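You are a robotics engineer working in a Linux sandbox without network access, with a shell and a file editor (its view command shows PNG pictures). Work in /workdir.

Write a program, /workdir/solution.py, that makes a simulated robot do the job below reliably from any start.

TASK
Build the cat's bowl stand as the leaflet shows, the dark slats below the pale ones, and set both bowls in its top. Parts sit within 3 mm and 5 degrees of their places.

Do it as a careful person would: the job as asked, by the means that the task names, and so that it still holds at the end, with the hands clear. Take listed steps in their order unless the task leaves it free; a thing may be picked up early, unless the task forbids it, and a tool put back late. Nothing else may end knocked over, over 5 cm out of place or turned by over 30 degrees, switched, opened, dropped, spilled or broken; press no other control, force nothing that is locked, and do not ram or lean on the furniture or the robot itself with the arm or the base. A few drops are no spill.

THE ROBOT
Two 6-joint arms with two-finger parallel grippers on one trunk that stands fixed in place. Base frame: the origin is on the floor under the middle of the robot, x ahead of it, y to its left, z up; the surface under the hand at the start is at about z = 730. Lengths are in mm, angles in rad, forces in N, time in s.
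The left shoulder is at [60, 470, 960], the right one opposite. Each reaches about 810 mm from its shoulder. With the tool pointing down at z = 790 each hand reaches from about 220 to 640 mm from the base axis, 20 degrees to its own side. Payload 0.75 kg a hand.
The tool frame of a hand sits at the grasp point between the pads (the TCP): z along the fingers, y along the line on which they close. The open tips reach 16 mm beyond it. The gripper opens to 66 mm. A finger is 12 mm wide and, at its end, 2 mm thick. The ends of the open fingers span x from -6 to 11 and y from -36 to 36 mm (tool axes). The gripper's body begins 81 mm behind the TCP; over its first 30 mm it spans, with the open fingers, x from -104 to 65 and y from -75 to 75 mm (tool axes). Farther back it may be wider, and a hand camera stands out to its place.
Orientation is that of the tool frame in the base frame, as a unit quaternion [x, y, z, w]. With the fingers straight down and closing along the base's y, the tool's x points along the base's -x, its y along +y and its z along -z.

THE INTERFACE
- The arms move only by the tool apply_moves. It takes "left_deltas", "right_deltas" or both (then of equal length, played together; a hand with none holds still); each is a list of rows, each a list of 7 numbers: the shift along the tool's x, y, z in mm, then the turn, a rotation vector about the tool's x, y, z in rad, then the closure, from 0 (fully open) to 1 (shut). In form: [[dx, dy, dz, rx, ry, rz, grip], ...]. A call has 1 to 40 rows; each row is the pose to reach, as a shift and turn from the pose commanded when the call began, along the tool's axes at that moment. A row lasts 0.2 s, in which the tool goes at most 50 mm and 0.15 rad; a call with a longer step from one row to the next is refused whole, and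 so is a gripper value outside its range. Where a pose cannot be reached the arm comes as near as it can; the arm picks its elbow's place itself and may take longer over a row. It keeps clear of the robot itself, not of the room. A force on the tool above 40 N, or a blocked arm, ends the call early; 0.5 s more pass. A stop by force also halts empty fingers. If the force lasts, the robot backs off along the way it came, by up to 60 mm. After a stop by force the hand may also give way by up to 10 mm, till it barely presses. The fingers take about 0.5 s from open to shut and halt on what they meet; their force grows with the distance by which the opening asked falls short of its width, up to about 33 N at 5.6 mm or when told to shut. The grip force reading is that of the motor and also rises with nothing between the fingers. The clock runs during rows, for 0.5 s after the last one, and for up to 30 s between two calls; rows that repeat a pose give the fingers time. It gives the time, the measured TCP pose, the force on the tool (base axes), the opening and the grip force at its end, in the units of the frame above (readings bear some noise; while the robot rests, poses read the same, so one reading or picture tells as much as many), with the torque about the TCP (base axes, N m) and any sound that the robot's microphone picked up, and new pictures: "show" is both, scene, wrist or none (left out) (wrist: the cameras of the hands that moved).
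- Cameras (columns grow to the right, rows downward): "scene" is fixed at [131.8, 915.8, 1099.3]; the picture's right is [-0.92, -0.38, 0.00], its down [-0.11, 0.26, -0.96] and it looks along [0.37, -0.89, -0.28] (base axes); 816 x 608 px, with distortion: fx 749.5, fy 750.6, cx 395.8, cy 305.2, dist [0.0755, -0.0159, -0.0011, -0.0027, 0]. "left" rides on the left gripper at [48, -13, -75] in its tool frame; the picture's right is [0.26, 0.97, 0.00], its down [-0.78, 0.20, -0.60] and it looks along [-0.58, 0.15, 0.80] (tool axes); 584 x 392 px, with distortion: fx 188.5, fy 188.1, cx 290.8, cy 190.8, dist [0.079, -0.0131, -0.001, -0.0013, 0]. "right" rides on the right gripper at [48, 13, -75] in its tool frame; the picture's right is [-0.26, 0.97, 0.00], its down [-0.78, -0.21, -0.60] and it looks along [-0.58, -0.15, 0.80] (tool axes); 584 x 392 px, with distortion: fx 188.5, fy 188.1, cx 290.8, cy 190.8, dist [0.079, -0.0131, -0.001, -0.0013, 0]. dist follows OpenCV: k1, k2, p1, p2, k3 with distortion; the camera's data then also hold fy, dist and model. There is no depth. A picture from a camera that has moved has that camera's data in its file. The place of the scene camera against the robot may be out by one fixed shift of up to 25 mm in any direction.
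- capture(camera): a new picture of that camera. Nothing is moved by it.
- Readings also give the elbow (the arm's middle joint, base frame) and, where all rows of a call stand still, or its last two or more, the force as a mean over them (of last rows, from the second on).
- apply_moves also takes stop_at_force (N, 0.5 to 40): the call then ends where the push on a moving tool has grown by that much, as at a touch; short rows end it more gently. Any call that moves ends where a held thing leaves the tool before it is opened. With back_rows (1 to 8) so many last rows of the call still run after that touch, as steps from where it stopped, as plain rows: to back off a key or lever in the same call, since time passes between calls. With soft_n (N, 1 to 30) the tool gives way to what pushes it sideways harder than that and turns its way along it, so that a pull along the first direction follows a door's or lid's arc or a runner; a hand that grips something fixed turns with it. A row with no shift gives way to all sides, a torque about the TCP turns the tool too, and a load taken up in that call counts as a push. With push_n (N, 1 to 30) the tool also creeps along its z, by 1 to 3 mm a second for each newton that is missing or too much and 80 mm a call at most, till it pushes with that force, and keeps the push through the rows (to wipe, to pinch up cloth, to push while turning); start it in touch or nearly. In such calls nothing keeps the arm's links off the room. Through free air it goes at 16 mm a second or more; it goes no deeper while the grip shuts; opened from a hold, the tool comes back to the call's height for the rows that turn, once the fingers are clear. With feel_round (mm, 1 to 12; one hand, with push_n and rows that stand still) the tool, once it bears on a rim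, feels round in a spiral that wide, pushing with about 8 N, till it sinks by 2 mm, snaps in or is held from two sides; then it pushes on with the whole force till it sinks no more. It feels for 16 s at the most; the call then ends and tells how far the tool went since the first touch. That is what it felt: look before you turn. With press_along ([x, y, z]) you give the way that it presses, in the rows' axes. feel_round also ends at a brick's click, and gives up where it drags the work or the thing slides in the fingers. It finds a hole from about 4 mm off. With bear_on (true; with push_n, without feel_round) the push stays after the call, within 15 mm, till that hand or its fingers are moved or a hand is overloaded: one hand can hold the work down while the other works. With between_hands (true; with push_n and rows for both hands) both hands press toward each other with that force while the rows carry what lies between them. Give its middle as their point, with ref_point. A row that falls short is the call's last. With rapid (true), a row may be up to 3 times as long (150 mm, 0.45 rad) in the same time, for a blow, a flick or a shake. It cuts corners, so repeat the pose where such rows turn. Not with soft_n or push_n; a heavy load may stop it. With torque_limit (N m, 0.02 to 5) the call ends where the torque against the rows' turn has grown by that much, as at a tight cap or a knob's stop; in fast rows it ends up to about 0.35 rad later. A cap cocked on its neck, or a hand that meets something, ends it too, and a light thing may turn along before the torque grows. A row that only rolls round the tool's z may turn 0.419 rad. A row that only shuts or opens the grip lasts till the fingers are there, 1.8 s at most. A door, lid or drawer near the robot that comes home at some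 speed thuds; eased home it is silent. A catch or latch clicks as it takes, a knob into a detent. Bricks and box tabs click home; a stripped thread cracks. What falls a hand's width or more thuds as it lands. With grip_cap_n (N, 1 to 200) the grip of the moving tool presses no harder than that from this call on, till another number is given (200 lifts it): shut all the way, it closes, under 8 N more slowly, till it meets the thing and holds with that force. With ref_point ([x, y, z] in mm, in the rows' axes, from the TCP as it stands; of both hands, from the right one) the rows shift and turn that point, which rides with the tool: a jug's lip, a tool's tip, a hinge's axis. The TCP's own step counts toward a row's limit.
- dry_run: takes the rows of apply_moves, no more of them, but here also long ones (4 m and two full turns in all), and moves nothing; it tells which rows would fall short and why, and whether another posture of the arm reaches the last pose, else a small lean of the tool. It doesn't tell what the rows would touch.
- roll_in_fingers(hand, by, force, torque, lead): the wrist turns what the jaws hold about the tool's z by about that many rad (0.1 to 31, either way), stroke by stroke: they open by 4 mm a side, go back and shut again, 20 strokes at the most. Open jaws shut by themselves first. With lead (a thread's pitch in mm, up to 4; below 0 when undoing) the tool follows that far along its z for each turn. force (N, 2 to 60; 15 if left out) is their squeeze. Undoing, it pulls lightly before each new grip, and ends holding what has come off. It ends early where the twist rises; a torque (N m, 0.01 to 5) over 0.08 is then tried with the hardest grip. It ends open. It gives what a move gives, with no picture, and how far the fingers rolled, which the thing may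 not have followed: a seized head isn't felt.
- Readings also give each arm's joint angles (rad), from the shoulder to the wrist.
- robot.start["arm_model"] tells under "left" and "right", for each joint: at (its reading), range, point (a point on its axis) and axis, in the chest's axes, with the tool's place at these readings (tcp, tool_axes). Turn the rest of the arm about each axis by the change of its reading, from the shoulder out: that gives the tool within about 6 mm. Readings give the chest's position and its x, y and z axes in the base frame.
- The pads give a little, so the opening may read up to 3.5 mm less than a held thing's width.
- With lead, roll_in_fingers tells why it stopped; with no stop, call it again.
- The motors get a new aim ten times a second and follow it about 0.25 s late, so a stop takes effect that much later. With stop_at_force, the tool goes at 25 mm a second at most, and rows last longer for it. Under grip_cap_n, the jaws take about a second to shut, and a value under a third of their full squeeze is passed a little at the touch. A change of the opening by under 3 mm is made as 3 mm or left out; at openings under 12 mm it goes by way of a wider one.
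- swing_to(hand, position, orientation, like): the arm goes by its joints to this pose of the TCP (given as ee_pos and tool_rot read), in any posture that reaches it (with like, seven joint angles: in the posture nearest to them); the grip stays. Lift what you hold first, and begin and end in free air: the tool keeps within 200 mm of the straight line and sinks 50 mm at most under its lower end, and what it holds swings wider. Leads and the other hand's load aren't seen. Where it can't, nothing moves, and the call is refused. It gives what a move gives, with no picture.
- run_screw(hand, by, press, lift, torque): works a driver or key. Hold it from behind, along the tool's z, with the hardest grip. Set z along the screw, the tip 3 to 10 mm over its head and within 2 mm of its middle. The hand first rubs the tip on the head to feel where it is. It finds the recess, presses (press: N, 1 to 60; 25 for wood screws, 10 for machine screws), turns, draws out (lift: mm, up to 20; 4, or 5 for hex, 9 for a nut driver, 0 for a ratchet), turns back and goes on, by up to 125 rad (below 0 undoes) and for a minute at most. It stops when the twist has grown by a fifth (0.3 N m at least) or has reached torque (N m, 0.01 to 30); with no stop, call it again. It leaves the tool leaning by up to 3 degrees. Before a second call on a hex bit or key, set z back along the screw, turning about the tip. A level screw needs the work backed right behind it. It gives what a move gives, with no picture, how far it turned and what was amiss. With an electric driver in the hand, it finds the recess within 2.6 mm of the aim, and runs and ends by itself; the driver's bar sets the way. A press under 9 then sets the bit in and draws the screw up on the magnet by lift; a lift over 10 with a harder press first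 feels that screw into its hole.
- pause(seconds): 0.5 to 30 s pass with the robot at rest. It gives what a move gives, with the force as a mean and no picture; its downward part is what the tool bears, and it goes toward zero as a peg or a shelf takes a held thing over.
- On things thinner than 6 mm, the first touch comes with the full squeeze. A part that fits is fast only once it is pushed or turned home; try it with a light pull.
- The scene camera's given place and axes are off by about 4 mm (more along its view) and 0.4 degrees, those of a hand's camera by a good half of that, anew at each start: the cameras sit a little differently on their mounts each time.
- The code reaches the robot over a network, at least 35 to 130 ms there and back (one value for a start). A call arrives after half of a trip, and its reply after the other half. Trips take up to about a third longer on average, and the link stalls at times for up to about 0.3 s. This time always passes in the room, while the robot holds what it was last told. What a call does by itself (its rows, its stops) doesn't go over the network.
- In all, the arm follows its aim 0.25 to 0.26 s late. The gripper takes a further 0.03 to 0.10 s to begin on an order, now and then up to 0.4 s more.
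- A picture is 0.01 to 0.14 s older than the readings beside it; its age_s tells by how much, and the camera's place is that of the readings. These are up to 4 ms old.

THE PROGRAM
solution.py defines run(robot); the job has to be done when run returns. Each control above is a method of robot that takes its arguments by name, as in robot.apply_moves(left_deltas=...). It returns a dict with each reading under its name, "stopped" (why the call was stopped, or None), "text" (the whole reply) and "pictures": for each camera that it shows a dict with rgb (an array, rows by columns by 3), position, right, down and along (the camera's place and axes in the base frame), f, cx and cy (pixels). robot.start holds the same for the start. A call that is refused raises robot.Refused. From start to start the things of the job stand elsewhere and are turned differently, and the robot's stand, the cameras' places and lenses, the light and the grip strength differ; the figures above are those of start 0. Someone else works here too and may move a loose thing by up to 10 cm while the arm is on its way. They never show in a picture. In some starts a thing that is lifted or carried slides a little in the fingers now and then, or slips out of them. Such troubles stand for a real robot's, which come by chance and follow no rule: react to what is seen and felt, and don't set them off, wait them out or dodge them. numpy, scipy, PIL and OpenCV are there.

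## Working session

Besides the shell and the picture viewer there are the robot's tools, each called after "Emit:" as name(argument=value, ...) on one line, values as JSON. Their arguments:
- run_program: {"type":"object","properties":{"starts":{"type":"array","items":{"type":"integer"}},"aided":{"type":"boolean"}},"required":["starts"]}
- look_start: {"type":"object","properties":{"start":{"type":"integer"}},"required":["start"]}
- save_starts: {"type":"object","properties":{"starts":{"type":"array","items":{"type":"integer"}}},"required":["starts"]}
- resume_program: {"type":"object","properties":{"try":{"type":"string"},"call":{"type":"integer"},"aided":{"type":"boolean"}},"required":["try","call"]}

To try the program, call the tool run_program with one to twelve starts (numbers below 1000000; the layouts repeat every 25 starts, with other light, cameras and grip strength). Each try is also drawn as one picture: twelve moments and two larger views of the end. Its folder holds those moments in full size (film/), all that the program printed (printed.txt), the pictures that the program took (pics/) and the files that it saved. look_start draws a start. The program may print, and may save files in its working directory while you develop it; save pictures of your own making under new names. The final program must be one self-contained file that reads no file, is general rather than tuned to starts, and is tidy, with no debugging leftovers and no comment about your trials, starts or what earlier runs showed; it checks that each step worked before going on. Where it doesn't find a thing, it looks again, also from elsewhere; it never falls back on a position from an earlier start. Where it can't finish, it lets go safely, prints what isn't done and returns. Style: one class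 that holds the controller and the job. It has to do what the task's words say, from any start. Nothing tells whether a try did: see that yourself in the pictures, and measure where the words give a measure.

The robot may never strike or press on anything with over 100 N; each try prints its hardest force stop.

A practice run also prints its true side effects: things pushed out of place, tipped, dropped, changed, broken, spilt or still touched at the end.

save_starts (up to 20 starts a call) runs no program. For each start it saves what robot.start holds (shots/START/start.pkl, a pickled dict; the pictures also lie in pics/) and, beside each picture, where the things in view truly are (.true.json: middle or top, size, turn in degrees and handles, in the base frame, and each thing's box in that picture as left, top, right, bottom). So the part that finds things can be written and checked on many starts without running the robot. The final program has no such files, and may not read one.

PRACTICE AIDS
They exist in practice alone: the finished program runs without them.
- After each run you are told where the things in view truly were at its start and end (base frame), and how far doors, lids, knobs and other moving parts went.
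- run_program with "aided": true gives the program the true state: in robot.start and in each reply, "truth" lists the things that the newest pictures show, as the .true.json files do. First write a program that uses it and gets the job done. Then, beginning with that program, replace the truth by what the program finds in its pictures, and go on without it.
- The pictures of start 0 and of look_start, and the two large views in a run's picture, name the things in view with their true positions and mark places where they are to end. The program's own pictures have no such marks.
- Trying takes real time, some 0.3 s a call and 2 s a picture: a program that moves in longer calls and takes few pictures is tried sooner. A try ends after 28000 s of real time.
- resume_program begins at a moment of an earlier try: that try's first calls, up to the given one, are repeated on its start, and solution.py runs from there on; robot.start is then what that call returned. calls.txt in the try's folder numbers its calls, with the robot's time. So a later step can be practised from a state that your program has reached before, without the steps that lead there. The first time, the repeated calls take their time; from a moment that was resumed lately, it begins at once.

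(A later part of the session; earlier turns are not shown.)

```bash
cd /workdir/dev; cat job.py work.py
```

```text
WIDEST = 66.0
BOARD = 742.0  # the job's board lies on the bench
PLINTH_HEIGHT = BOARD + 23
PALE_WOOD = np.array([245, 230, 203])
# What each hand looks at first: x and y from the plinth (y to its own side), heading, distance.
SCAN = [(0, 50, -15, 360), (0, 110, -70, 270), (-120, 90, -10, 270), (-200, 120, 0, 270), (-160, 300, 0, 270),
        (-50, 280, 0, 270), (60, 280, 0, 280), (-50, 400, 60, 280), (-70, 200, -90, 280)]
LONGEST_SPAN = 596.0
SLACK = 13.0  # how much wider than a part the fingers open to pass it
STOPOVER = 5.0  # what it costs, beside awkward poses, to set a part down on its way
TURNING = [0, 1, 3, 4, 5, 6]  # the robot lists seven joints, of which these turn
# How far the errors of an arm's readings may go: joint zeros (rad), the shoulder's place (mm),
# and the camera's place on the hand (mm, rad).
ARM_ERRORS = np.array([0.015, 0.008, 0.01] + [0.04] * 3 + [12.0] * 3 + [2.0, 2.0, 1.0] + [0.004] * 3)


class Trouble(Exception):
    """A step did not work as it should."""


class StandBuilder:
    """Builds the cat's bowl stand: sees, plans and moves."""

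    def __init__(self, robot):
        self.robot = robot
        self.arms = {name: self.make_arm(name, side) for name, side in (('left', 1), ('right', -1))}
        self.read(robot.start)
        self.scene_pose = camera_pose(robot.start['pictures']['scene'])
        self.plinth = self.ground = None
        self.things = []
        self.balance = {name: np.ones(3, np.float32) for name in ('scene', *self.arms)}

    # ------------------------------------------------------------ the arms and their errors

    def make_arm(self, name, side):
        start = self.robot.start
        model = start['arm_model'][name]
        points = np.array(model['point'])
        arm = Record(name=name, side=side, shoulder=points[1] + start['chest position'],
                     upper=np.linalg.norm(points[3] - points[1]), fore=np.linalg.norm(points[5] - points[3]),
                     tool=np.linalg.norm(model['tcp'] - points[5]),
                     errors=np.zeros(len(ARM_ERRORS)), doubt=np.diag(ARM_ERRORS ** 2),
                     trim=np.zeros((2, 6)), command=None, grip=0.0, held=None, bias=np.eye(4), lens=None)
        arm.given_mount = inverse(self.reading(start, name)) @ camera_pose(start['pictures'][name])
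        q = joints_for(arm, self.reading(start, name))[0]
        axes = jacobian(arm, q)[3:].T
        arm.signs = np.sign(np.sum(axes * np.array(model['axis'])[TURNING], 1))
        arm.zeros = q - arm.signs * np.array(model['at'])[TURNING]
        arm.limits = np.sort(arm.signs * np.array(model['range'])[TURNING].T + arm.zeros, 0) + \
            np.outer([1, -1], [0.1, 0.04, 0.1, 0.1, 0.1, 0.1])
        return arm

    @staticmethod
    def reading(reply, name):
        return pose(reply[name + '_ee_pos'], Rotation.from_quat(reply[name + '_tool_rot']).as_matrix())

    def read(self, reply):
        for name, arm in self.arms.items():
            arm.q = joints_for(arm, self.reading(reply, name))[0]
            if arm.held is not None:
                arm.held.pose = self.true_tool(arm) @ arm.in_hand
            arm.opening, arm.force = reply[name + '_opening'], np.array(reply[name + '_wrist_force'])
        return reply

    @staticmethod
    def true_tool(arm, q=None, errors=None):
        """Where the tool truly is at these motor angles."""
        q, errors = arm.q if q is None else q, arm.errors if errors is None else errors
        return shifted(tool_pose(arm, q + errors[..., :6]), errors[..., 6:9])

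    @staticmethod
    def true_mount(arm, errors=None):
        return nudge(arm.given_mount, (arm.errors if errors is None else errors)[..., 9:])

    @staticmethod
    def motor_angles(arm, tool):
        """The motor angles that truly bring the tool to these poses, and the wrist's span."""
        q, span = joints_for(arm, shifted(tool, -arm.errors[6:9]), least_bend=0.25)
        return q - arm.errors[:6], span

    def reachable(self, arm, tool):
        q, span = self.motor_angles(arm, tool)
        return (span < LONGEST_SPAN) & (q[..., 4] > 0.3) & (q[..., 4] < 1.95) & ((q > arm.limits[0]) & (q < arm.limits[1])).all(-1)

    def links(self, arm, q=None):
        """The arm's links, as things that hide and hinder."""
        q = arm.q if q is None else q
        frames, tool = shifted(link_poses(arm, q + arm.errors[:6]), arm.errors[6:9]), self.true_tool(arm, q)
        return [thing(PALM, tool), thing(finger_shape(arm.opening), tool), thing(LINK, frames[2]),
                thing(LINK, frames[1]), thing(COLUMN, frames[0])]

    def expect(self, views):
        """Put one hand's views where the arm's known errors place them; returns that belief."""
        arm, slopes = views[0].arm, []
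        probes = arm.errors + 0.01 * np.diag(ARM_ERRORS)
        for view in views:
            view.pose, view.mount = self.true_tool(arm, view.q), self.true_mount(arm)
            moved = self.true_tool(arm, view.q, probes) @ self.true_mount(arm, probes) @ inverse(view.mount)
            slopes.append(gap(moved, view.pose).T / (0.01 * ARM_ERRORS))
        slope = np.vstack(slopes)
        known = belief(views, slope @ arm.doubt @ slope.T + np.kron(np.eye(len(views)), spread(0.45, 0.12)))
        known.slope = slope
        return known

    @staticmethod
    def learn(known):
        """Update an arm's errors from where its pictures turned out to be taken."""
        arm = known.items[0].arm
        gain = arm.doubt @ known.slope.T @ np.linalg.inv(known.doubt)
        arm.errors = arm.errors + gain @ gap(np.array([view.pose for view in known.items]), known.poses).ravel()
        arm.doubt = arm.doubt - gain @ (known.doubt - known.left) @ gain.T + np.diag((0.01 * ARM_ERRORS) ** 2)

    # ------------------------------------------------------------ moving

    def lag(self, arm, q):
        """How far the joints rest from their command after moving up and after moving down."""
        reach = arm.upper * np.sin(q[1]) + arm.fore * np.sin(q[1] + q[2])
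        sag = np.array([0, 0.052 * reach - 4.7, 8.0, 0, 0, 0]) / 1000
        friction = np.array([2.7, 0.031 * reach, 6.0, 2.4, 4.3, 3.0]) / 1000
        return np.array([sag - friction, sag + friction]) + arm.trim

    def send(self, arm, commands, grips=None):
        """Command these joint angles, one row each. Returns whether all rows ran."""
        poses = []
        for tool in tool_pose(arm, np.array(commands)):
            last = poses[-1] if poses else arm.command
            step = gap(tool, last)
            pieces = int(max(np.linalg.norm(step[:3]) / 48, np.linalg.norm(step[3:]) / 0.14)) + 1
            poses += [nudge(last, step * (k + 1) / pieces) for k in range(pieces)]
        grips = [arm.grip] * len(poses) if grips is None else grips
        for first in range(0, len(poses), 40):
            steps = inverse(arm.command) @ np.array(poses[first:first + 40])
            rows = np.column_stack([steps[:, :3, 3], turn_of(steps), grips[first:first + 40]])
            reply = self.read(self.robot.apply_moves(**{arm.name + '_deltas': rows.tolist()}))
            arm.command = poses[first + len(rows) - 1]
            if reply['stopped']:
                arm.command = tool_pose(arm, arm.q - self.lag(arm, arm.q).mean(0))
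                arm.in_step = False
                return False
        return True

    def follow(self, arm, path, free=True):
        """Take the joints through these angles, leading each one by its sag and friction."""
        command, last = joints_for(arm, arm.command)[0], arm.q
        up, down = self.lag(arm, last)
        slack = np.clip((last - command - up) / np.maximum(down - up, 1e-3), 0, 1)
        commands, still = [], np.ones(6, bool)
        for q in path:
            slack = np.clip(slack - (q - last) / 0.001, 0, 1)
            still &= np.abs(q - arm.q) < 2e-4
            up, down = self.lag(arm, q)
            commands.append(np.where(still, command, q - up - slack * (down - up)))
            last = q
        done = self.send(arm, commands)
        if done and free:
            miss = np.clip(arm.q - last, -0.02, 0.02) * ~still
            arm.trim += 0.6 * miss * np.array([(slack == 0) + 0.3 * (slack == 1), (slack == 1) + 0.3 * (slack == 0)])
        return done

    def line(self, arm, goal, pace, start=None):
        """Joint angles along the straight way to a tool pose, at about pace mm a row."""
        start = self.true_tool(arm) if start is None else start
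        step = gap(goal, start)
        rows = int(max(np.linalg.norm(step[:3]), 200 * np.linalg.norm(step[3:])) / pace) + 2
        share = np.sin(np.linspace(0, np.pi / 2, rows + 1)[1:]) ** 2
        return self.motor_angles(arm, nudge(start, np.outer(share, step)))[0]

    def glide(self, arm, goal, pace=12.0, free=True):
        return self.follow(arm, self.line(arm, goal, pace), free)

    def home_in(self, arm, goal, points, tolerance):
        """Correct till these points of the tool's frame are within the tolerance of their goal, mainly sideways."""
        for _ in range(5):
            miss = carry(goal, points) - carry(self.true_tool(arm), points)
            if np.abs(miss * (1, 1, 0.4)).max() < tolerance:
                return
            self.follow(arm, [self.motor_angles(arm, goal)[0]])

    def swing(self, arm, goal):
        """Go by the joints, in free air; this also makes the commanded pose known."""
        q = self.motor_angles(arm, goal)[0]
        command = tool_pose(arm, q - self.lag(arm, q).mean(0))
        self.read(self.robot.swing_to(hand=arm.name, position=command[:3, 3].tolist(),
                                      orientation=Rotation.from_matrix(command[:3, :3]).as_quat().tolist(),
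                                      like=np.insert((q - arm.zeros) * arm.signs, 2, 0).tolist()))
        arm.command, arm.in_step = command, True

    def arc(self, arm, start, goal):
        """Joint angles of a smooth move by the joints."""
        tools = tool_pose(arm, np.linspace(start, goal, 12))
        steps = gap(tools[1:], tools[:-1])
        rows = int(np.maximum(np.linalg.norm(steps[:, :3], axis=1) / 28, np.linalg.norm(steps[:, 3:], axis=1) / 0.09).sum()) + 2
        share = np.linspace(0, 1, rows + 1)[1:]
        return start + np.outer(share - 0.6 * np.sin(2 * np.pi * share) / (2 * np.pi), goal - start)

    def set_grip(self, arm, opening):
        arm.grip = float(np.clip(1 - opening / WIDEST, 0, 1))
        self.send(arm, [joints_for(arm, arm.command)[0]])


    def other(self, arm):
        return next(other for other in self.arms.values() if other is not arm)

    def heights(self, arm, margin, without=()):
        """The relief that this arm has to keep clear of."""
        hands = self.links(self.other(arm))[:2]
        return relief([item for item in self.things if not among(item, [*without, arm.held])] + hands, self.ground, margin)

    @staticmethod
    def bulk(arm):
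        """Points on the hand and on what it holds."""
        held = [] if arm.held is None else [carry(arm.in_hand, arm.held.shape.points)]
        return np.vstack([hand_points(arm.opening)] + held)

    def travel(self, arm, goal):
        """Go straight up till clear, across by the joints, and straight down to the goal."""
        heights, bulk, arm.bias = self.heights(arm, 12), self.bulk(arm), np.eye(4)
        ends = np.array([self.true_tool(arm), goal])
        lifts = np.clip(18 - headroom(heights, ends, bulk), 0, 160)
        for extra in range(0, 200, 25):
            first, last = shifted(ends, np.outer(lifts + extra, EZ))
            across = self.arc(arm, *self.motor_angles(arm, np.array([first, last]))[0])
            if headroom(heights, self.true_tool(arm, across), bulk).min() > 12:
                break
        else:
            raise Trouble('there is no clear way for the %s hand' % arm.name)
        up = self.line(arm, first, 16) if lifts[0] + extra else across[:0]
        down = self.line(arm, goal, 16, last) if lifts[1] + extra else across[:0]
        if not arm.in_step:
            self.follow(arm, np.vstack([arm.q, up]), free=False)
            self.swing(arm, first)
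            up = up[:0]
        if not self.follow(arm, np.vstack([up, across, down])):
            raise Trouble('the %s hand was stopped on its way' % arm.name)

    @staticmethod
    def home(arm):
        return tool_at(arm.shoulder + (270, -70 * arm.side, 40))

    def park(self, arm):
        if np.linalg.norm(gap(self.true_tool(arm), self.home(arm))[:3]) > 40:
            self.travel(arm, self.home(arm))

    # ------------------------------------------------------------ planning

    def efforts(self, arm, tools, room, drop=0.0, blind=1.0):
        """How awkward these poses are for a hand (infinite: impossible), and how far above them it has to stop."""
        cost, lift = np.full(tools.shape[:-2], np.inf), np.zeros(tools.shape[:-2])
        fine = (tools[..., 2, 2] < -0.4) & (np.abs(tools[..., 2, 1]) < 0.75)
        fine[fine] = self.reachable(arm, shifted(tools[fine], 30 * EZ))
        lift[fine] = np.maximum(-headroom(room.tight, tools[fine], room.hand), 0)
        tools = shifted(tools, lift[..., None] * EZ)
        fine[fine] = (lift[fine] <= drop) & self.reachable(arm, tools[fine])
        tools = tools[fine]
        q, span = self.motor_angles(arm, tools)
        cost[fine] = (2 * (1 + tools[:, 2, 2]) + 2 * blind * np.maximum(tools[:, 2, 0], 0) + lift[fine] / 12
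                      + np.clip(-headroom(room.wide, tools, room.hand) / 6, 0, 1) + np.maximum(span / 15 - 38.3, 0)
                      + 4 * np.maximum(np.abs(q[:, 4] - 1.15) - 0.55, 0) + np.maximum(np.abs(q[:, 5]) - 2.4, 0))
        return cost, lift

    def plan(self, part, seat):
        """The first move of the best way from where a part is, at rest or held, to a seat; None if there is none."""
        shape, arms = part.shape, list(self.arms.values())
        others = [body for body in self.things if body is not part]
        bare, tight, wide = (relief(others, self.ground, margin) for margin in (0, 2, 6))
        room = Record(tight=tight, wide=wide, opening=shape.width + SLACK, hand=hand_points(shape.width + SLACK), cost=0)
        squeeze = Record(tight=bare, wide=wide, opening=shape.width + 6, hand=hand_points(shape.width + 2), cost=STOPOVER)
        strays = relief([body for body in others if body.seat is None and body.shape.name not in ('plinth', 'rack')], 0, 3)
        stops = [stop for stop in stops_on(self.rack, shape) if headroom(strays, where(stop), shape.points) > 0]
        if headroom(strays, where(seat), shape.points) < 0:
            return None
        holder = next((arm for arm in arms if arm.held is part), None)
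        goals, best = [(seat, 0.0)], None

        def moves(arm, grasps):
            """For each grasp, the cheapest goal to carry the part to."""
            table = [self.efforts(arm, where(goal) @ grasps, room, goal.drop, 1.0 if goal is seat else 0.3) for goal, _ in goals]
            costs = np.array([cost + rest for (cost, _), (_, rest) in zip(table, goals)])
            choice = costs.argmin(0)
            return costs.min(0), choice, np.array([lift for _, lift in table])[choice, np.arange(len(grasps))]

        def first_move(place, onward, rooms):
            options = []
            for arm, (cost, choice, lift) in zip(arms, onward):
                rows = np.flatnonzero(np.isfinite(cost))
                for space in rooms if len(rows) else ():
                    total = self.efforts(arm, (place @ shape.twins)[:, None] @ shape.grasps[rows], space, blind=0.3)[0] + \
                        (cost + shape.grasp_cost)[rows] + space.cost
                    twin, k = np.unravel_index(total.argmin(), total.shape)
                    options.append(Record(cost=total[twin, k], arm=arm, twin=shape.twins[twin], grasp=shape.grasps[rows[k]],
                                          opening=space.opening, goal=goals[choice[rows[k]]][0], lift=lift[rows[k]]))
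            return min(options, key=lambda option: option.cost, default=Record(cost=np.inf))

        for stopovers in range(3):
            onward = [moves(arm, shape.grasps) for arm in arms]
            if holder is None:
                best = first_move(part.pose, onward, (room, squeeze))
            else:
                cost, choice, lift = moves(holder, inverse(holder.in_hand @ shape.twins))
                k = cost.argmin()
                best = Record(cost=cost[k], arm=holder, twin=shape.twins[k], goal=goals[choice[k]][0], lift=lift[k])
            if best.cost < STOPOVER * (stopovers + 1) + 1:
                break
            goals = [(seat, 0.0)] + [(stop, STOPOVER + first_move(where(stop), onward, (room,)).cost) for stop in stops]
        return best if np.isfinite(best.cost) else None

    # ------------------------------------------------------------ handling

    @staticmethod
    def way_in(tool):
        """The way up that runs between the fingers."""
        return unit(EZ - tool[2, 1] * tool[:3, 1])

    def pick(self, part, move):
        arm = move.arm
        self.park(self.other(arm))
        part.pose = part.pose @ move.twin
        tool = part.pose @ move.grasp
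        hover = shifted(tool, 50 * self.way_in(tool))
        hover = shifted(hover, max(5 - headroom(self.heights(arm, 4), hover, hand_points(WIDEST)), 0) * EZ)
        self.travel(arm, hover)
        self.look([arm], part, resting_doubt(part) / 2)
        if agreement(part) < 0.5:
            raise Trouble('the %s is no longer where it was' % part.shape.name)
        self.set_grip(arm, move.opening)
        tool = arm.bias @ part.pose @ move.grasp
        above = shifted(tool, 30 * self.way_in(tool))
        self.glide(arm, above)
        self.home_in(arm, above, PINCH[None], 1.0)
        self.glide(arm, tool, 8, free=False)
        self.set_grip(arm, 0)
        if abs(arm.opening + 1.5 - part.shape.width) > 5:
            raise Trouble('the fingers missed the %s' % part.shape.name)
        arm.held, arm.in_hand = part, inverse(self.true_tool(arm)) @ arm.bias @ part.pose
        arm.in_hand[1, 3] = inverse(move.grasp)[1, 3]
        self.glide(arm, shifted(tool, 40 * EZ), free=False)
        self.look([arm], part, spread((1.5, 1.5, 1.5), (3, 3, 3)))

    def put(self, arm, goal, lift):
        part = arm.held

        def tool(height):
            return arm.bias @ shifted(where(goal), height * EZ) @ inverse(arm.in_hand)

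        corners = box_points(part.shape.bounds)
        foot = corners[np.argsort(carry(where(goal), corners)[:, 2])[:4]]
        self.travel(arm, tool(goal.gates[0]))
        eyes = [arm]
        if goal.base is self.plinth and part.shape.bounds[1, 1] > 100:
            other, ends = self.other(arm), carry(part.pose, np.outer([-0.9, 0.9], part.shape.bounds[1] * EY))
            spot = self.best_viewpoint(other, part, ends[np.argmax(other.side * ends[:, 1])], 190)
            if spot is not None:
                self.travel(other, spot)
                eyes.append(other)
        for gate in goal.gates:
            self.glide(arm, tool(gate))
            self.look(eyes, part, spread((1, 0.4, 1), (1, 1.5, 1)), scene=True)
            self.home_in(arm, tool(gate), carry(arm.in_hand, foot), 0.7)
        self.glide(arm, tool(lift - 2 * (lift == 0)), 6, free=False)
        self.set_grip(arm, part.shape.width + SLACK)
        arm.held = None
        part.pose = where(goal)
        self.glide(arm, shifted(self.true_tool(arm), 55 * EZ), free=False)
        self.set_grip(arm, WIDEST)
        self.look(eyes, part, spread((1, 1, 2), 1.5), scene=True)

    def fill(self, seat):
        part = None
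        while seat.part is None:
            options = [(self.plan(body, seat), body) for body in ([part] if part else self.things)
                       if body.shape is seat.shape and body.seat is None]
            options = [option for option in options if option[0]]
            if not options:
                raise Trouble('no way to reach the ' + seat.name)
            move, part = min(options, key=lambda option: option[0].cost - 100 * (abs(option[1].pose[2, 2]) < 0.9))
            self.pick(part, move)
            arm = move.arm
            move = self.plan(part, seat)
            arm.in_hand = arm.in_hand @ move.twin
            self.put(arm, move.goal, move.lift)
            if move.goal is seat:
                seat.part, part.seat = part, seat

    def build(self):
        self.scan_all()
        self.find_all()
        for step in seats_on(self.plinth):
            for seat in step:
                self.fill(seat)
        for arm in self.arms.values():
            self.park(arm)
```

View /workdir/runs/009_start7/film.png

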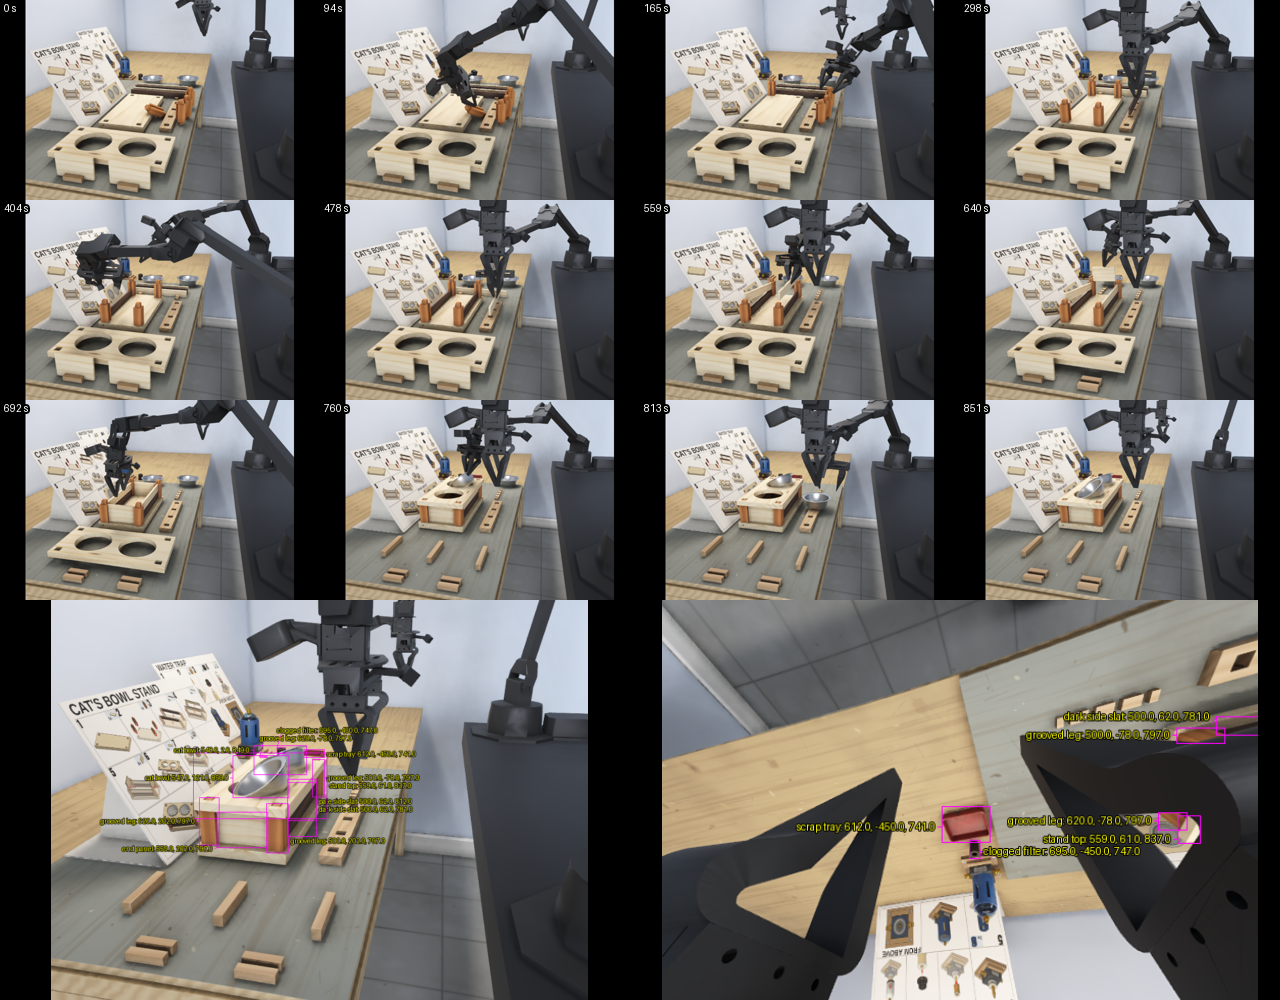

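```bash
cd /workdir/dev; sed -n 1,340p vis.py
```

```text
from types import SimpleNamespace as Record
import cv2
from scipy.spatial import cKDTree
from geo import *

# ---------------------------------------------------------------- shapes
# A shape has boxes (what it hides), hulls (what it may touch) and edges (what a camera sees
# of it). An edge is a row of its two ends and the outward normals of the faces that meet at it.


def box(x, y, z):
    return np.array([x, y, z], float).T


def outline_edges(corners, z, side=1):
    """Edges round a level face that looks up (side 1) or down; a hole runs clockwise."""
    a = np.column_stack([corners, np.full(len(corners), z)])
    b = np.roll(a, -1, 0)
    return np.stack([a, b, np.tile(side * EZ, (len(a), 1)), unit(np.cross(b - a, EZ))], 1)


def upright_edges(corners, low, high):
    ring = outline_edges(corners, low)
    return np.stack([ring[:, 0], ring[:, 0] + (high - low) * EZ, ring[:, 3], np.roll(ring[:, 3], 1, 0)], 1)


def prism_edges(corners, low, high):
    return np.concatenate([outline_edges(corners, high), outline_edges(corners, low, -1),
                           upright_edges(corners, low, high)])


def rectangle(x, y, at=(0, 0)):
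    return np.array([[x, y], [-x, y], [-x, -y], [x, -y]]) + at


def circle(radius, at=(0, 0), count=48):
    angle = np.arange(count) * 2 * np.pi / count
    return radius * np.column_stack([np.cos(angle), np.sin(angle)]) + at


def box_points(span, spacing=1e3):
    """Points on the faces of a box; its corners, if they may lie far apart."""
    grid = np.stack(np.meshgrid(*[np.linspace(a, b, int((b - a) / spacing) + 2) for a, b in span.T]), -1).reshape(-1, 3)
    return grid[(grid[:, None] == span).any((1, 2))]


def make_shape(kind, boxes, edges, hulls=None, bevel=0.0):
    pieces = []
    for a, b, first, second in np.concatenate(edges) if edges else ():
        cuts = np.linspace(a, b, int(np.ceil(np.linalg.norm(b - a) / 32)) + 1)
        pieces += [(p, q, first, second) for p, q in zip(cuts, cuts[1:])]
    boxes = np.array(boxes)
    return Record(kind=kind, bevel=bevel, boxes=boxes, edges=np.array(pieces), hulls=hulls or [box_points(b) for b in boxes],
                  bounds=np.array([boxes[:, 0].min(0), boxes[:, 1].max(0)]),
                  points=np.vstack(hulls or [box_points(b, 14) for b in boxes]))


def board_shape(kind, x, y, z, holes=(), bevel=0.0):
    """A slab about its middle, with half sizes x, y, z and holes in its upper face."""
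    return make_shape(kind, [box((-x, x), (-y, y), (-z, z))],
                      [prism_edges(rectangle(x, y), -z, z)] + [outline_edges(h[::-1], z) for h in holes], bevel=bevel)


def leg_shape(half=14.0, tenon=8.0, groove=4.6, body=32.0, end=47.0, chamfer=2.4):
    """Upright about its middle, with the grooves in its +x and +y faces."""
    section = np.array([(half, half), (groove, half), (groove, tenon), (-groove, tenon), (-groove, half),
                        (-half, half), (-half, -half), (half, -half), (half, -groove), (tenon, -groove),
                        (tenon, groove), (half, groove)])
    square, tip, length = rectangle(tenon, tenon), rectangle(tenon - chamfer, tenon - chamfer), (-body, body)
    edges = prism_edges(section, -body, body)
    flush = np.isclose(np.abs(edges[:, :2, :2]).max((1, 2)), tenon) & (edges[:, 0, 2] == edges[:, 1, 2])
    return make_shape('leg',
                      [box((-half, tenon), (-half, tenon), length), box((tenon, half), (-half, -groove), length),
                       box((-half, -groove), (tenon, half), length), box((groove, half), (groove, half), length),
                       box((-tenon, tenon), (-tenon, tenon), (chamfer - end, end - chamfer)),
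                       box((chamfer - tenon, tenon - chamfer), (chamfer - tenon, tenon - chamfer), (-end, end))],
                      [edges[~flush], upright_edges(square, body, end - chamfer), upright_edges(square, chamfer - end, -body),
                       outline_edges(square, end - chamfer), outline_edges(square, chamfer - end, -1),
                       outline_edges(tip, end), outline_edges(tip, -end, -1)],
                      [box_points(box((-half, half), (-half, half), (z, z + 8))) for z in np.arange(-body, body, 8)] +
                      [box_points(box((-tenon, tenon), (-tenon, tenon), z)) for z in ((-end, -body), (body, end))])


def bowl_shape(outer=57.2, inner=47.7, base=39.0, height=41.0):
    """About the middle of its rim."""
    return make_shape('steel', [box((-x, x), (-y, y), (-height, -1)) for x, y in ((base, 18), (18, base), (31, 31))],
                      [outline_edges(circle(outer), 0), outline_edges(circle(inner)[::-1], 0)],
                      [np.vstack([outline_edges(circle(outer), 0)[:, 0], outline_edges(circle(base), -height)[:, 0]])])


def solid(*boxes):
    """A shape that only hides and hinders."""
    return make_shape('plain', [box(*b) for b in boxes], [])


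def thing(shape, place):
    return Record(shape=shape, pose=place, seat=None)


# The kit, in mm. The long sides of plinth, top, rack, slats and panels run along their y.
CORNERS = rectangle(60.0, 140.0)
BOWL_HOLES = np.array([(0, -66.0), (0, 66.0)])
RACK_HOLES = np.array([(0, y) for y in (-108.0, -36.0, 36.0, 108.0)])
PLINTH = board_shape('pale', 80, 160, 10, [rectangle(8.4, 8.4, at) for at in CORNERS])
TOP = board_shape('pale', 80, 160, 8, [rectangle(8.7, 8.7, at) for at in CORNERS] +
                  [circle(52.8, at) for at in BOWL_HOLES])
RACK = board_shape('pale', 20, 135, 8, [rectangle(9.2, 9.2, at) for at in RACK_HOLES])
LEG = leg_shape()
PALE_SLAT = board_shape('pale', 4, 130.5, 16, bevel=1.2)
DARK_SLAT = board_shape('dark', 4, 130.5, 16, bevel=1.5)
PANEL = board_shape('pale', 4, 50.5, 31.5, bevel=1.2)
BOWL = bowl_shape()
for _n,_s in dict(plinth=PLINTH,top=TOP,rack=RACK,leg=LEG,pale=PALE_SLAT,dark=DARK_SLAT,panel=PANEL,bowl=BOWL).items(): _s.name=_n
# How each may rest: the height of its upper face, its attitude, and how far its place and turn may be off.
UPRIGHT = np.eye(4)
RESTS = {'rack': [(16, UPRIGHT, (4, 4, 1), (0.3, 0.3, 2))], 'top': [(34, UPRIGHT, (4, 4, 2), (1, 1, 2))],
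         'pale': [(31, UPRIGHT, (2.5, 10, 1.5), (0.7, 1.5, 1.5))], 'dark': [(31, UPRIGHT, (2.5, 10, 1.5), (0.7, 1.5, 1.5))],
         'panel': [(62, UPRIGHT, (2.5, 5, 1.5), (1, 2, 3))], 'bowl': [(41, UPRIGHT, (6, 6, 5), (10, 10, 0.1))]}


KIT = (RACK, TOP, LEG, DARK_SLAT, PALE_SLAT, PANEL, BOWL)
COUNT = dict(rack=1, top=1, leg=4, dark=2, pale=2, panel=2, bowl=2)


def resting_doubt(body):
    """How far a body that was found may be off, given that it rests on something."""
    if body.shape is LEG:
        return spread(3, 5)
    return spread(*RESTS[body.shape.name][0][2:], body.pose)


def overlap(first, second):
    """Whether two bodies would fill the same space."""
    for a, b in ((first, second), (second, first)):
        inner = carry(inverse(b.pose) @ a.pose, a.shape.points * 0.7 + a.shape.bounds.mean(0) * 0.3)[:, None]
        if ((inner > b.shape.boxes[:, 0]) & (inner < b.shape.boxes[:, 1])).all(2).any(1).mean() > 0.1:
            return True
    return False


# ---------------------------------------------------------------- cameras

def camera_pose(picture):
    axes = np.column_stack([picture['right'], picture['down'], picture['along']])
    return pose(picture['position'], Rotation.from_matrix(axes).as_matrix())


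def project(view, points):
    """Pixels of points given in the camera's frame; far outside for what it cannot see."""
    k1, k2, p1, p2, k3 = view.dist
    depth = np.maximum(points[..., 2], 1.0)
    x, y = points[..., 0] / depth, points[..., 1] / depth
    r2 = x * x + y * y
    gain = 1 + r2 * (k1 + r2 * (k2 + r2 * k3))
    u = view.f[0] * (x * gain + 2 * p1 * x * y + p2 * (r2 + 2 * x * x)) + view.centre[0]
    v = view.f[1] * (y * gain + 2 * p2 * x * y + p1 * (r2 + 2 * y * y)) + view.centre[1]
    hidden = (r2 > view.field) | (points[..., 2] < 5)
    return np.stack([np.where(hidden, -1e3, u), np.where(hidden, -1e3, v)], -1)


def pixels(view, points):
    """Pixels of points given in the world."""
    camera = view.pose @ view.mount
    return project(view, (points - camera[:3, 3]) @ camera[:3, :3])


def sample(image, at):
    """Interpolated values at pixels (..., 2); zero outside the picture."""
    flat = at.reshape(-1, 2).astype(np.float32)
    padded = np.concatenate([flat, np.zeros((-len(flat) % 1024, 2), np.float32)]).reshape(-1, 1024, 2)
    if not len(flat):
        return np.zeros(at.shape[:-1] + image.shape[2:], image.dtype)
    values = cv2.remap(image, padded, None, cv2.INTER_LINEAR)
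    return values.reshape((-1,) + image.shape[2:])[:len(flat)].reshape(at.shape[:-1] + image.shape[2:])


def make_view(picture, place, mount=np.eye(4)):
    rgb = np.asarray(picture['rgb'], np.float32)
    f, centre = (picture['f'], picture.get('fy', picture['f'])), (picture['cx'], picture['cy'])
    free = np.zeros(rgb.shape[:2], np.float32)
    free[3:-3, 3:-3] = 1
    return Record(rgb=rgb, f=f, centre=centre, dist=np.asarray(picture.get('dist', np.zeros(5)), float),
                  field=1.15 * (centre[0] ** 2 + centre[1] ** 2) / f[0] ** 2, pose=place, mount=mount, free=free,
                  robot=[])


def blocked(eye, points, bodies, margin=0.35):
    """Which points are hidden from the eye by the bodies' boxes (shrunk by the margin)."""
    hidden = np.zeros(len(points), bool)
    for body in bodies:
        back = inverse(body.pose)
        start = carry(back, eye[None])[0]
        way = carry(back, points) - start
        way = 1 / np.where(np.abs(way) < 1e-6, 1e-6, way)
        rows = np.flatnonzero(~hidden)
        for k, boxes in enumerate((body.shape.bounds[None], body.shape.boxes)):
            low = (boxes[:, None, 0] + margin - start) * way[rows]
            high = (boxes[:, None, 1] - margin - start) * way[rows]
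            enter, leave = np.minimum(low, high).max(2), np.maximum(low, high).min(2)
            rows = rows[((enter < leave) & (enter < 1) & (leave > 0)).any(0)]
            if not len(rows):
                break
        hidden[rows] = True
    return hidden


# ---------------------------------------------------------------- edges in a picture

def edge_points(view, body, blockers=(), spacing=5.0):
    """Points on the body's visible edges, with the way across the edge in the picture."""
    camera = view.pose @ view.mount
    local = inverse(camera) @ body.pose
    eye = inverse(local)[:3, 3]
    edges = body.shape.edges
    facing = np.einsum('nij,nj->ni', edges[:, 2:], unit(eye - edges[:, 0])) > 0
    dull = facing.all(1) & ((edges[:, 2:] @ body.pose[2, :3]).max(1) < 0.6) & (body.shape.bevel > 0)
    rows = np.flatnonzero(facing.any(1) & ~dull)
    ends = project(view, carry(local, edges[rows, :2].reshape(-1, 3))).reshape(-1, 2, 2)
    length = np.where(ends.min((1, 2)) > -900, np.linalg.norm(ends[:, 1] - ends[:, 0], axis=1), 0)
    count = np.where(length > 2.5, np.maximum(np.round(length / spacing), 1), 0).astype(int)
    piece = np.repeat(np.arange(len(rows)), count)
    share = (np.arange(len(piece)) - np.repeat(np.cumsum(count) - count, count) + 0.5) / count[piece]
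    row = rows[piece]
    along = edges[row, 1] - edges[row, 0]
    points = edges[row, 0] + share[:, None] * along
    at = project(view, carry(local, points))
    keep = sample(view.free, at) > 0.99
    keep[keep] = ~blocked(camera[:3, 3], carry(body.pose, points[keep]),
                          [body] + [b for b in blockers if b is not body] + view.robot)
    row, points, at, along, piece = row[keep], points[keep], at[keep], unit(along[keep]), piece[keep]
    if body.shape.bevel:
        # Of a bevel one sees the border that stands out farther or, within the outline, the lower one.
        first, second = edges[row, 2], edges[row, 3]
        side = np.cross(along, points - eye)
        share = np.abs(np.sum(first * side, 1)) > np.abs(np.sum(second * side, 1))
        share = np.where(facing[row].all(1), (second - first) @ body.pose[2, :3] > 0, share)[:, None] * 1.0
        points = points - body.shape.bevel * (share * second + (1 - share) * first)
        at = project(view, carry(local, points))
    tangent = unit(project(view, carry(local, points + 0.05 * along)) - at)
    across = tangent[:, ::-1] * (1, -1)
    # The way across points out of the face that is seen; of two, out of the upper one.
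    up = edges[row, 2:] @ body.pose[2, :3]
    which = np.argmax(facing[row] * (2 + up), 1)
    face, other = edges[row, 2 + which], edges[row, 3 - which]
    outward = other - face * np.sum(other * face, 1, keepdims=True)
    across *= np.where(np.sum((project(view, carry(local, points + 0.05 * outward)) - at) * across, 1) < 0, -1, 1)[:, None]
    return Record(points=points, at=at, across=across, rim=~facing[row].all(1), row=row,
                  lit=up[np.arange(len(row)), which] > 0.8, size=(length / np.maximum(count, 1))[piece])


def warmth(rgb):
    """Near 0.5 on the legs' orange wood, 0.2 on pale wood and 0 on grey."""
    return (rgb[..., 0] - 0.5 * (rgb[..., 1] + rgb[..., 2])) / (rgb[..., 0] + 25.0)


def find_steps(view, body, found, reach):
    """Add to each edge point the colour steps across it: how far off, and how strong."""
    offsets = np.arange(-reach - 2, reach + 2.1, 0.5)
    tangent = found.across[:, ::-1] * (1, -1) * np.minimum(found.size / 4, 1.4)[:, None]
    line = found.at[:, None] + offsets[:, None] * found.across[:, None]
    profile = sample(view.rgb, line[:, :, None] + np.array([-1, 0, 1])[:, None] * tangent[:, None, None]).mean(2)
    free = sample(view.free, line) > 0.99
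    slope = np.zeros_like(profile)
    slope[:, 2:-2] = (profile[:, 4:] + profile[:, 3:-1] - profile[:, 1:-3] - profile[:, :-4]) / 3
    size = np.linalg.norm(slope, axis=2)
    before, here, after = size[:, 3:-5], size[:, 4:-4], size[:, 5:-3]
    inner, outer = profile[:, :-8], profile[:, 8:]
    strength = here / (0.12 * np.maximum(inner, outer).max(2) + 6)
    peak = (here > before) & (here >= after) & free[:, :-8] & free[:, 8:] & (strength > 0.3)
    if body.shape.kind == 'pale':
        peak &= ~found.lit[:, None] | (slope[:, 4:-4].sum(2) < 0)
    if body.shape.kind == 'leg':
        peak &= (warmth(inner) > 0.2) & (found.rim[:, None] | (warmth(outer) > 0.2))
    strength = np.where(peak, np.tanh(strength / 1.5), 0)
    offset = offsets[4:-4] + 0.25 * (before - after) / np.minimum(before - 2 * here + after, -1e-6)
    best = np.argsort(-strength / (1 + np.abs(offsets[4:-4]) / reach), 1)[:, :4]
    found.offset = np.where(np.take_along_axis(peak, best, 1), np.take_along_axis(offset, best, 1), 0)
    found.strength = np.take_along_axis(strength, best, 1)
    return found


def crowded(found):
    """Edge points with another, parallel edge too near to be told apart."""
    out = np.zeros(len(found.at), bool)
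    i, j = cKDTree(found.at).query_pairs(4.5, output_type='ndarray').T
    apart = np.abs(np.sum((found.at[i] - found.at[j]) * found.across[i], 1))
    near = (np.abs(np.sum(found.across[i] * found.across[j], 1)) > 0.9) & (apart < 2.0) & (apart > 0.4) & \
        (found.row[i] != found.row[j])
    out[i[near]] = out[j[near]] = True
    return out


def spread(shift, angle, place=np.eye(4)):
    """Covariance of a pose known to about shift (mm) and angle (degrees) along the axes of place."""
    axes = np.kron(np.eye(2), place[:3, :3])
    return axes @ np.diag(np.concatenate([np.broadcast_to(shift, 3), rad(np.broadcast_to(angle, 3))]) ** 2) @ axes.T


def pivoted(doubt, lever):
    """The covariance of a pose that hangs by the lever from a point whose covariance is given."""
    slope = np.eye(6)
    slope[:3, 3:] = -skew(lever)
    return slope @ doubt @ slope.T


def belief(items, doubt):
    """What is known of some views or bodies before a fit: they are where they now stand, within a covariance."""
    return Record(items=items, poses=np.array([item.pose for item in items]), doubt=doubt)


def fit(views, bodies, beliefs, blockers=(), ties=(), reaches=(6, 3, 2)):
    """Move the items of the beliefs until the bodies' edges lie on the pictures' edges.

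    A tie (view, body, pose, covariance) draws a body to a pose in that view's frame. Leaves in each belief
    the doubt that is left, and in each body its support: per view, the points tried and those that agree.
    """
    loose = [item for known in beliefs for item in known.items]
    slot = {id(item): slice(6 * k, 6 * k + 6) for k, item in enumerate(loose)}
    firmness = block_diag(np.zeros((0, 0)), *[np.linalg.inv(known.doubt) for known in beliefs])
    blockers = list(bodies) + [b for b in blockers if not among(b, bodies)]
    for reach in reaches:
        pairs = [(view, body, edge_points(view, body, blockers)) for view in views for body in bodies]
        pairs = [(view, body, find_steps(view, body, found, reach)) for view, body, found in pairs if len(found.at)]
        for view, body, found in pairs:
            found.weight = np.where(crowded(found), 0.2, 1.0) * np.minimum(found.size / 5, 1) * \
                np.where(found.rim | (body.shape.bevel == 0), 1.0, 0.4)
        for width in np.maximum(reach * np.array([0.6, 0.45, 0.3, 0.22, 0.22]), 0.5):
            normal = firmness.copy()
            pull = firmness @ np.ravel([gap(place, item.pose) for known in beliefs
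                                        for place, item in zip(known.poses, known.items)])

            def add(parts, weight, error):
                parts = [(slot[id(item)], slope) for item, slope in parts if id(item) in slot]
                for rows, slope in parts:
                    weighted = slope.T * weight if weight.ndim == 1 else slope.T @ weight
                    pull[rows] += weighted @ error
                    for columns, other in parts:
                        normal[rows, columns] += weighted @ other

            for view, body, held, doubt in ties:
```

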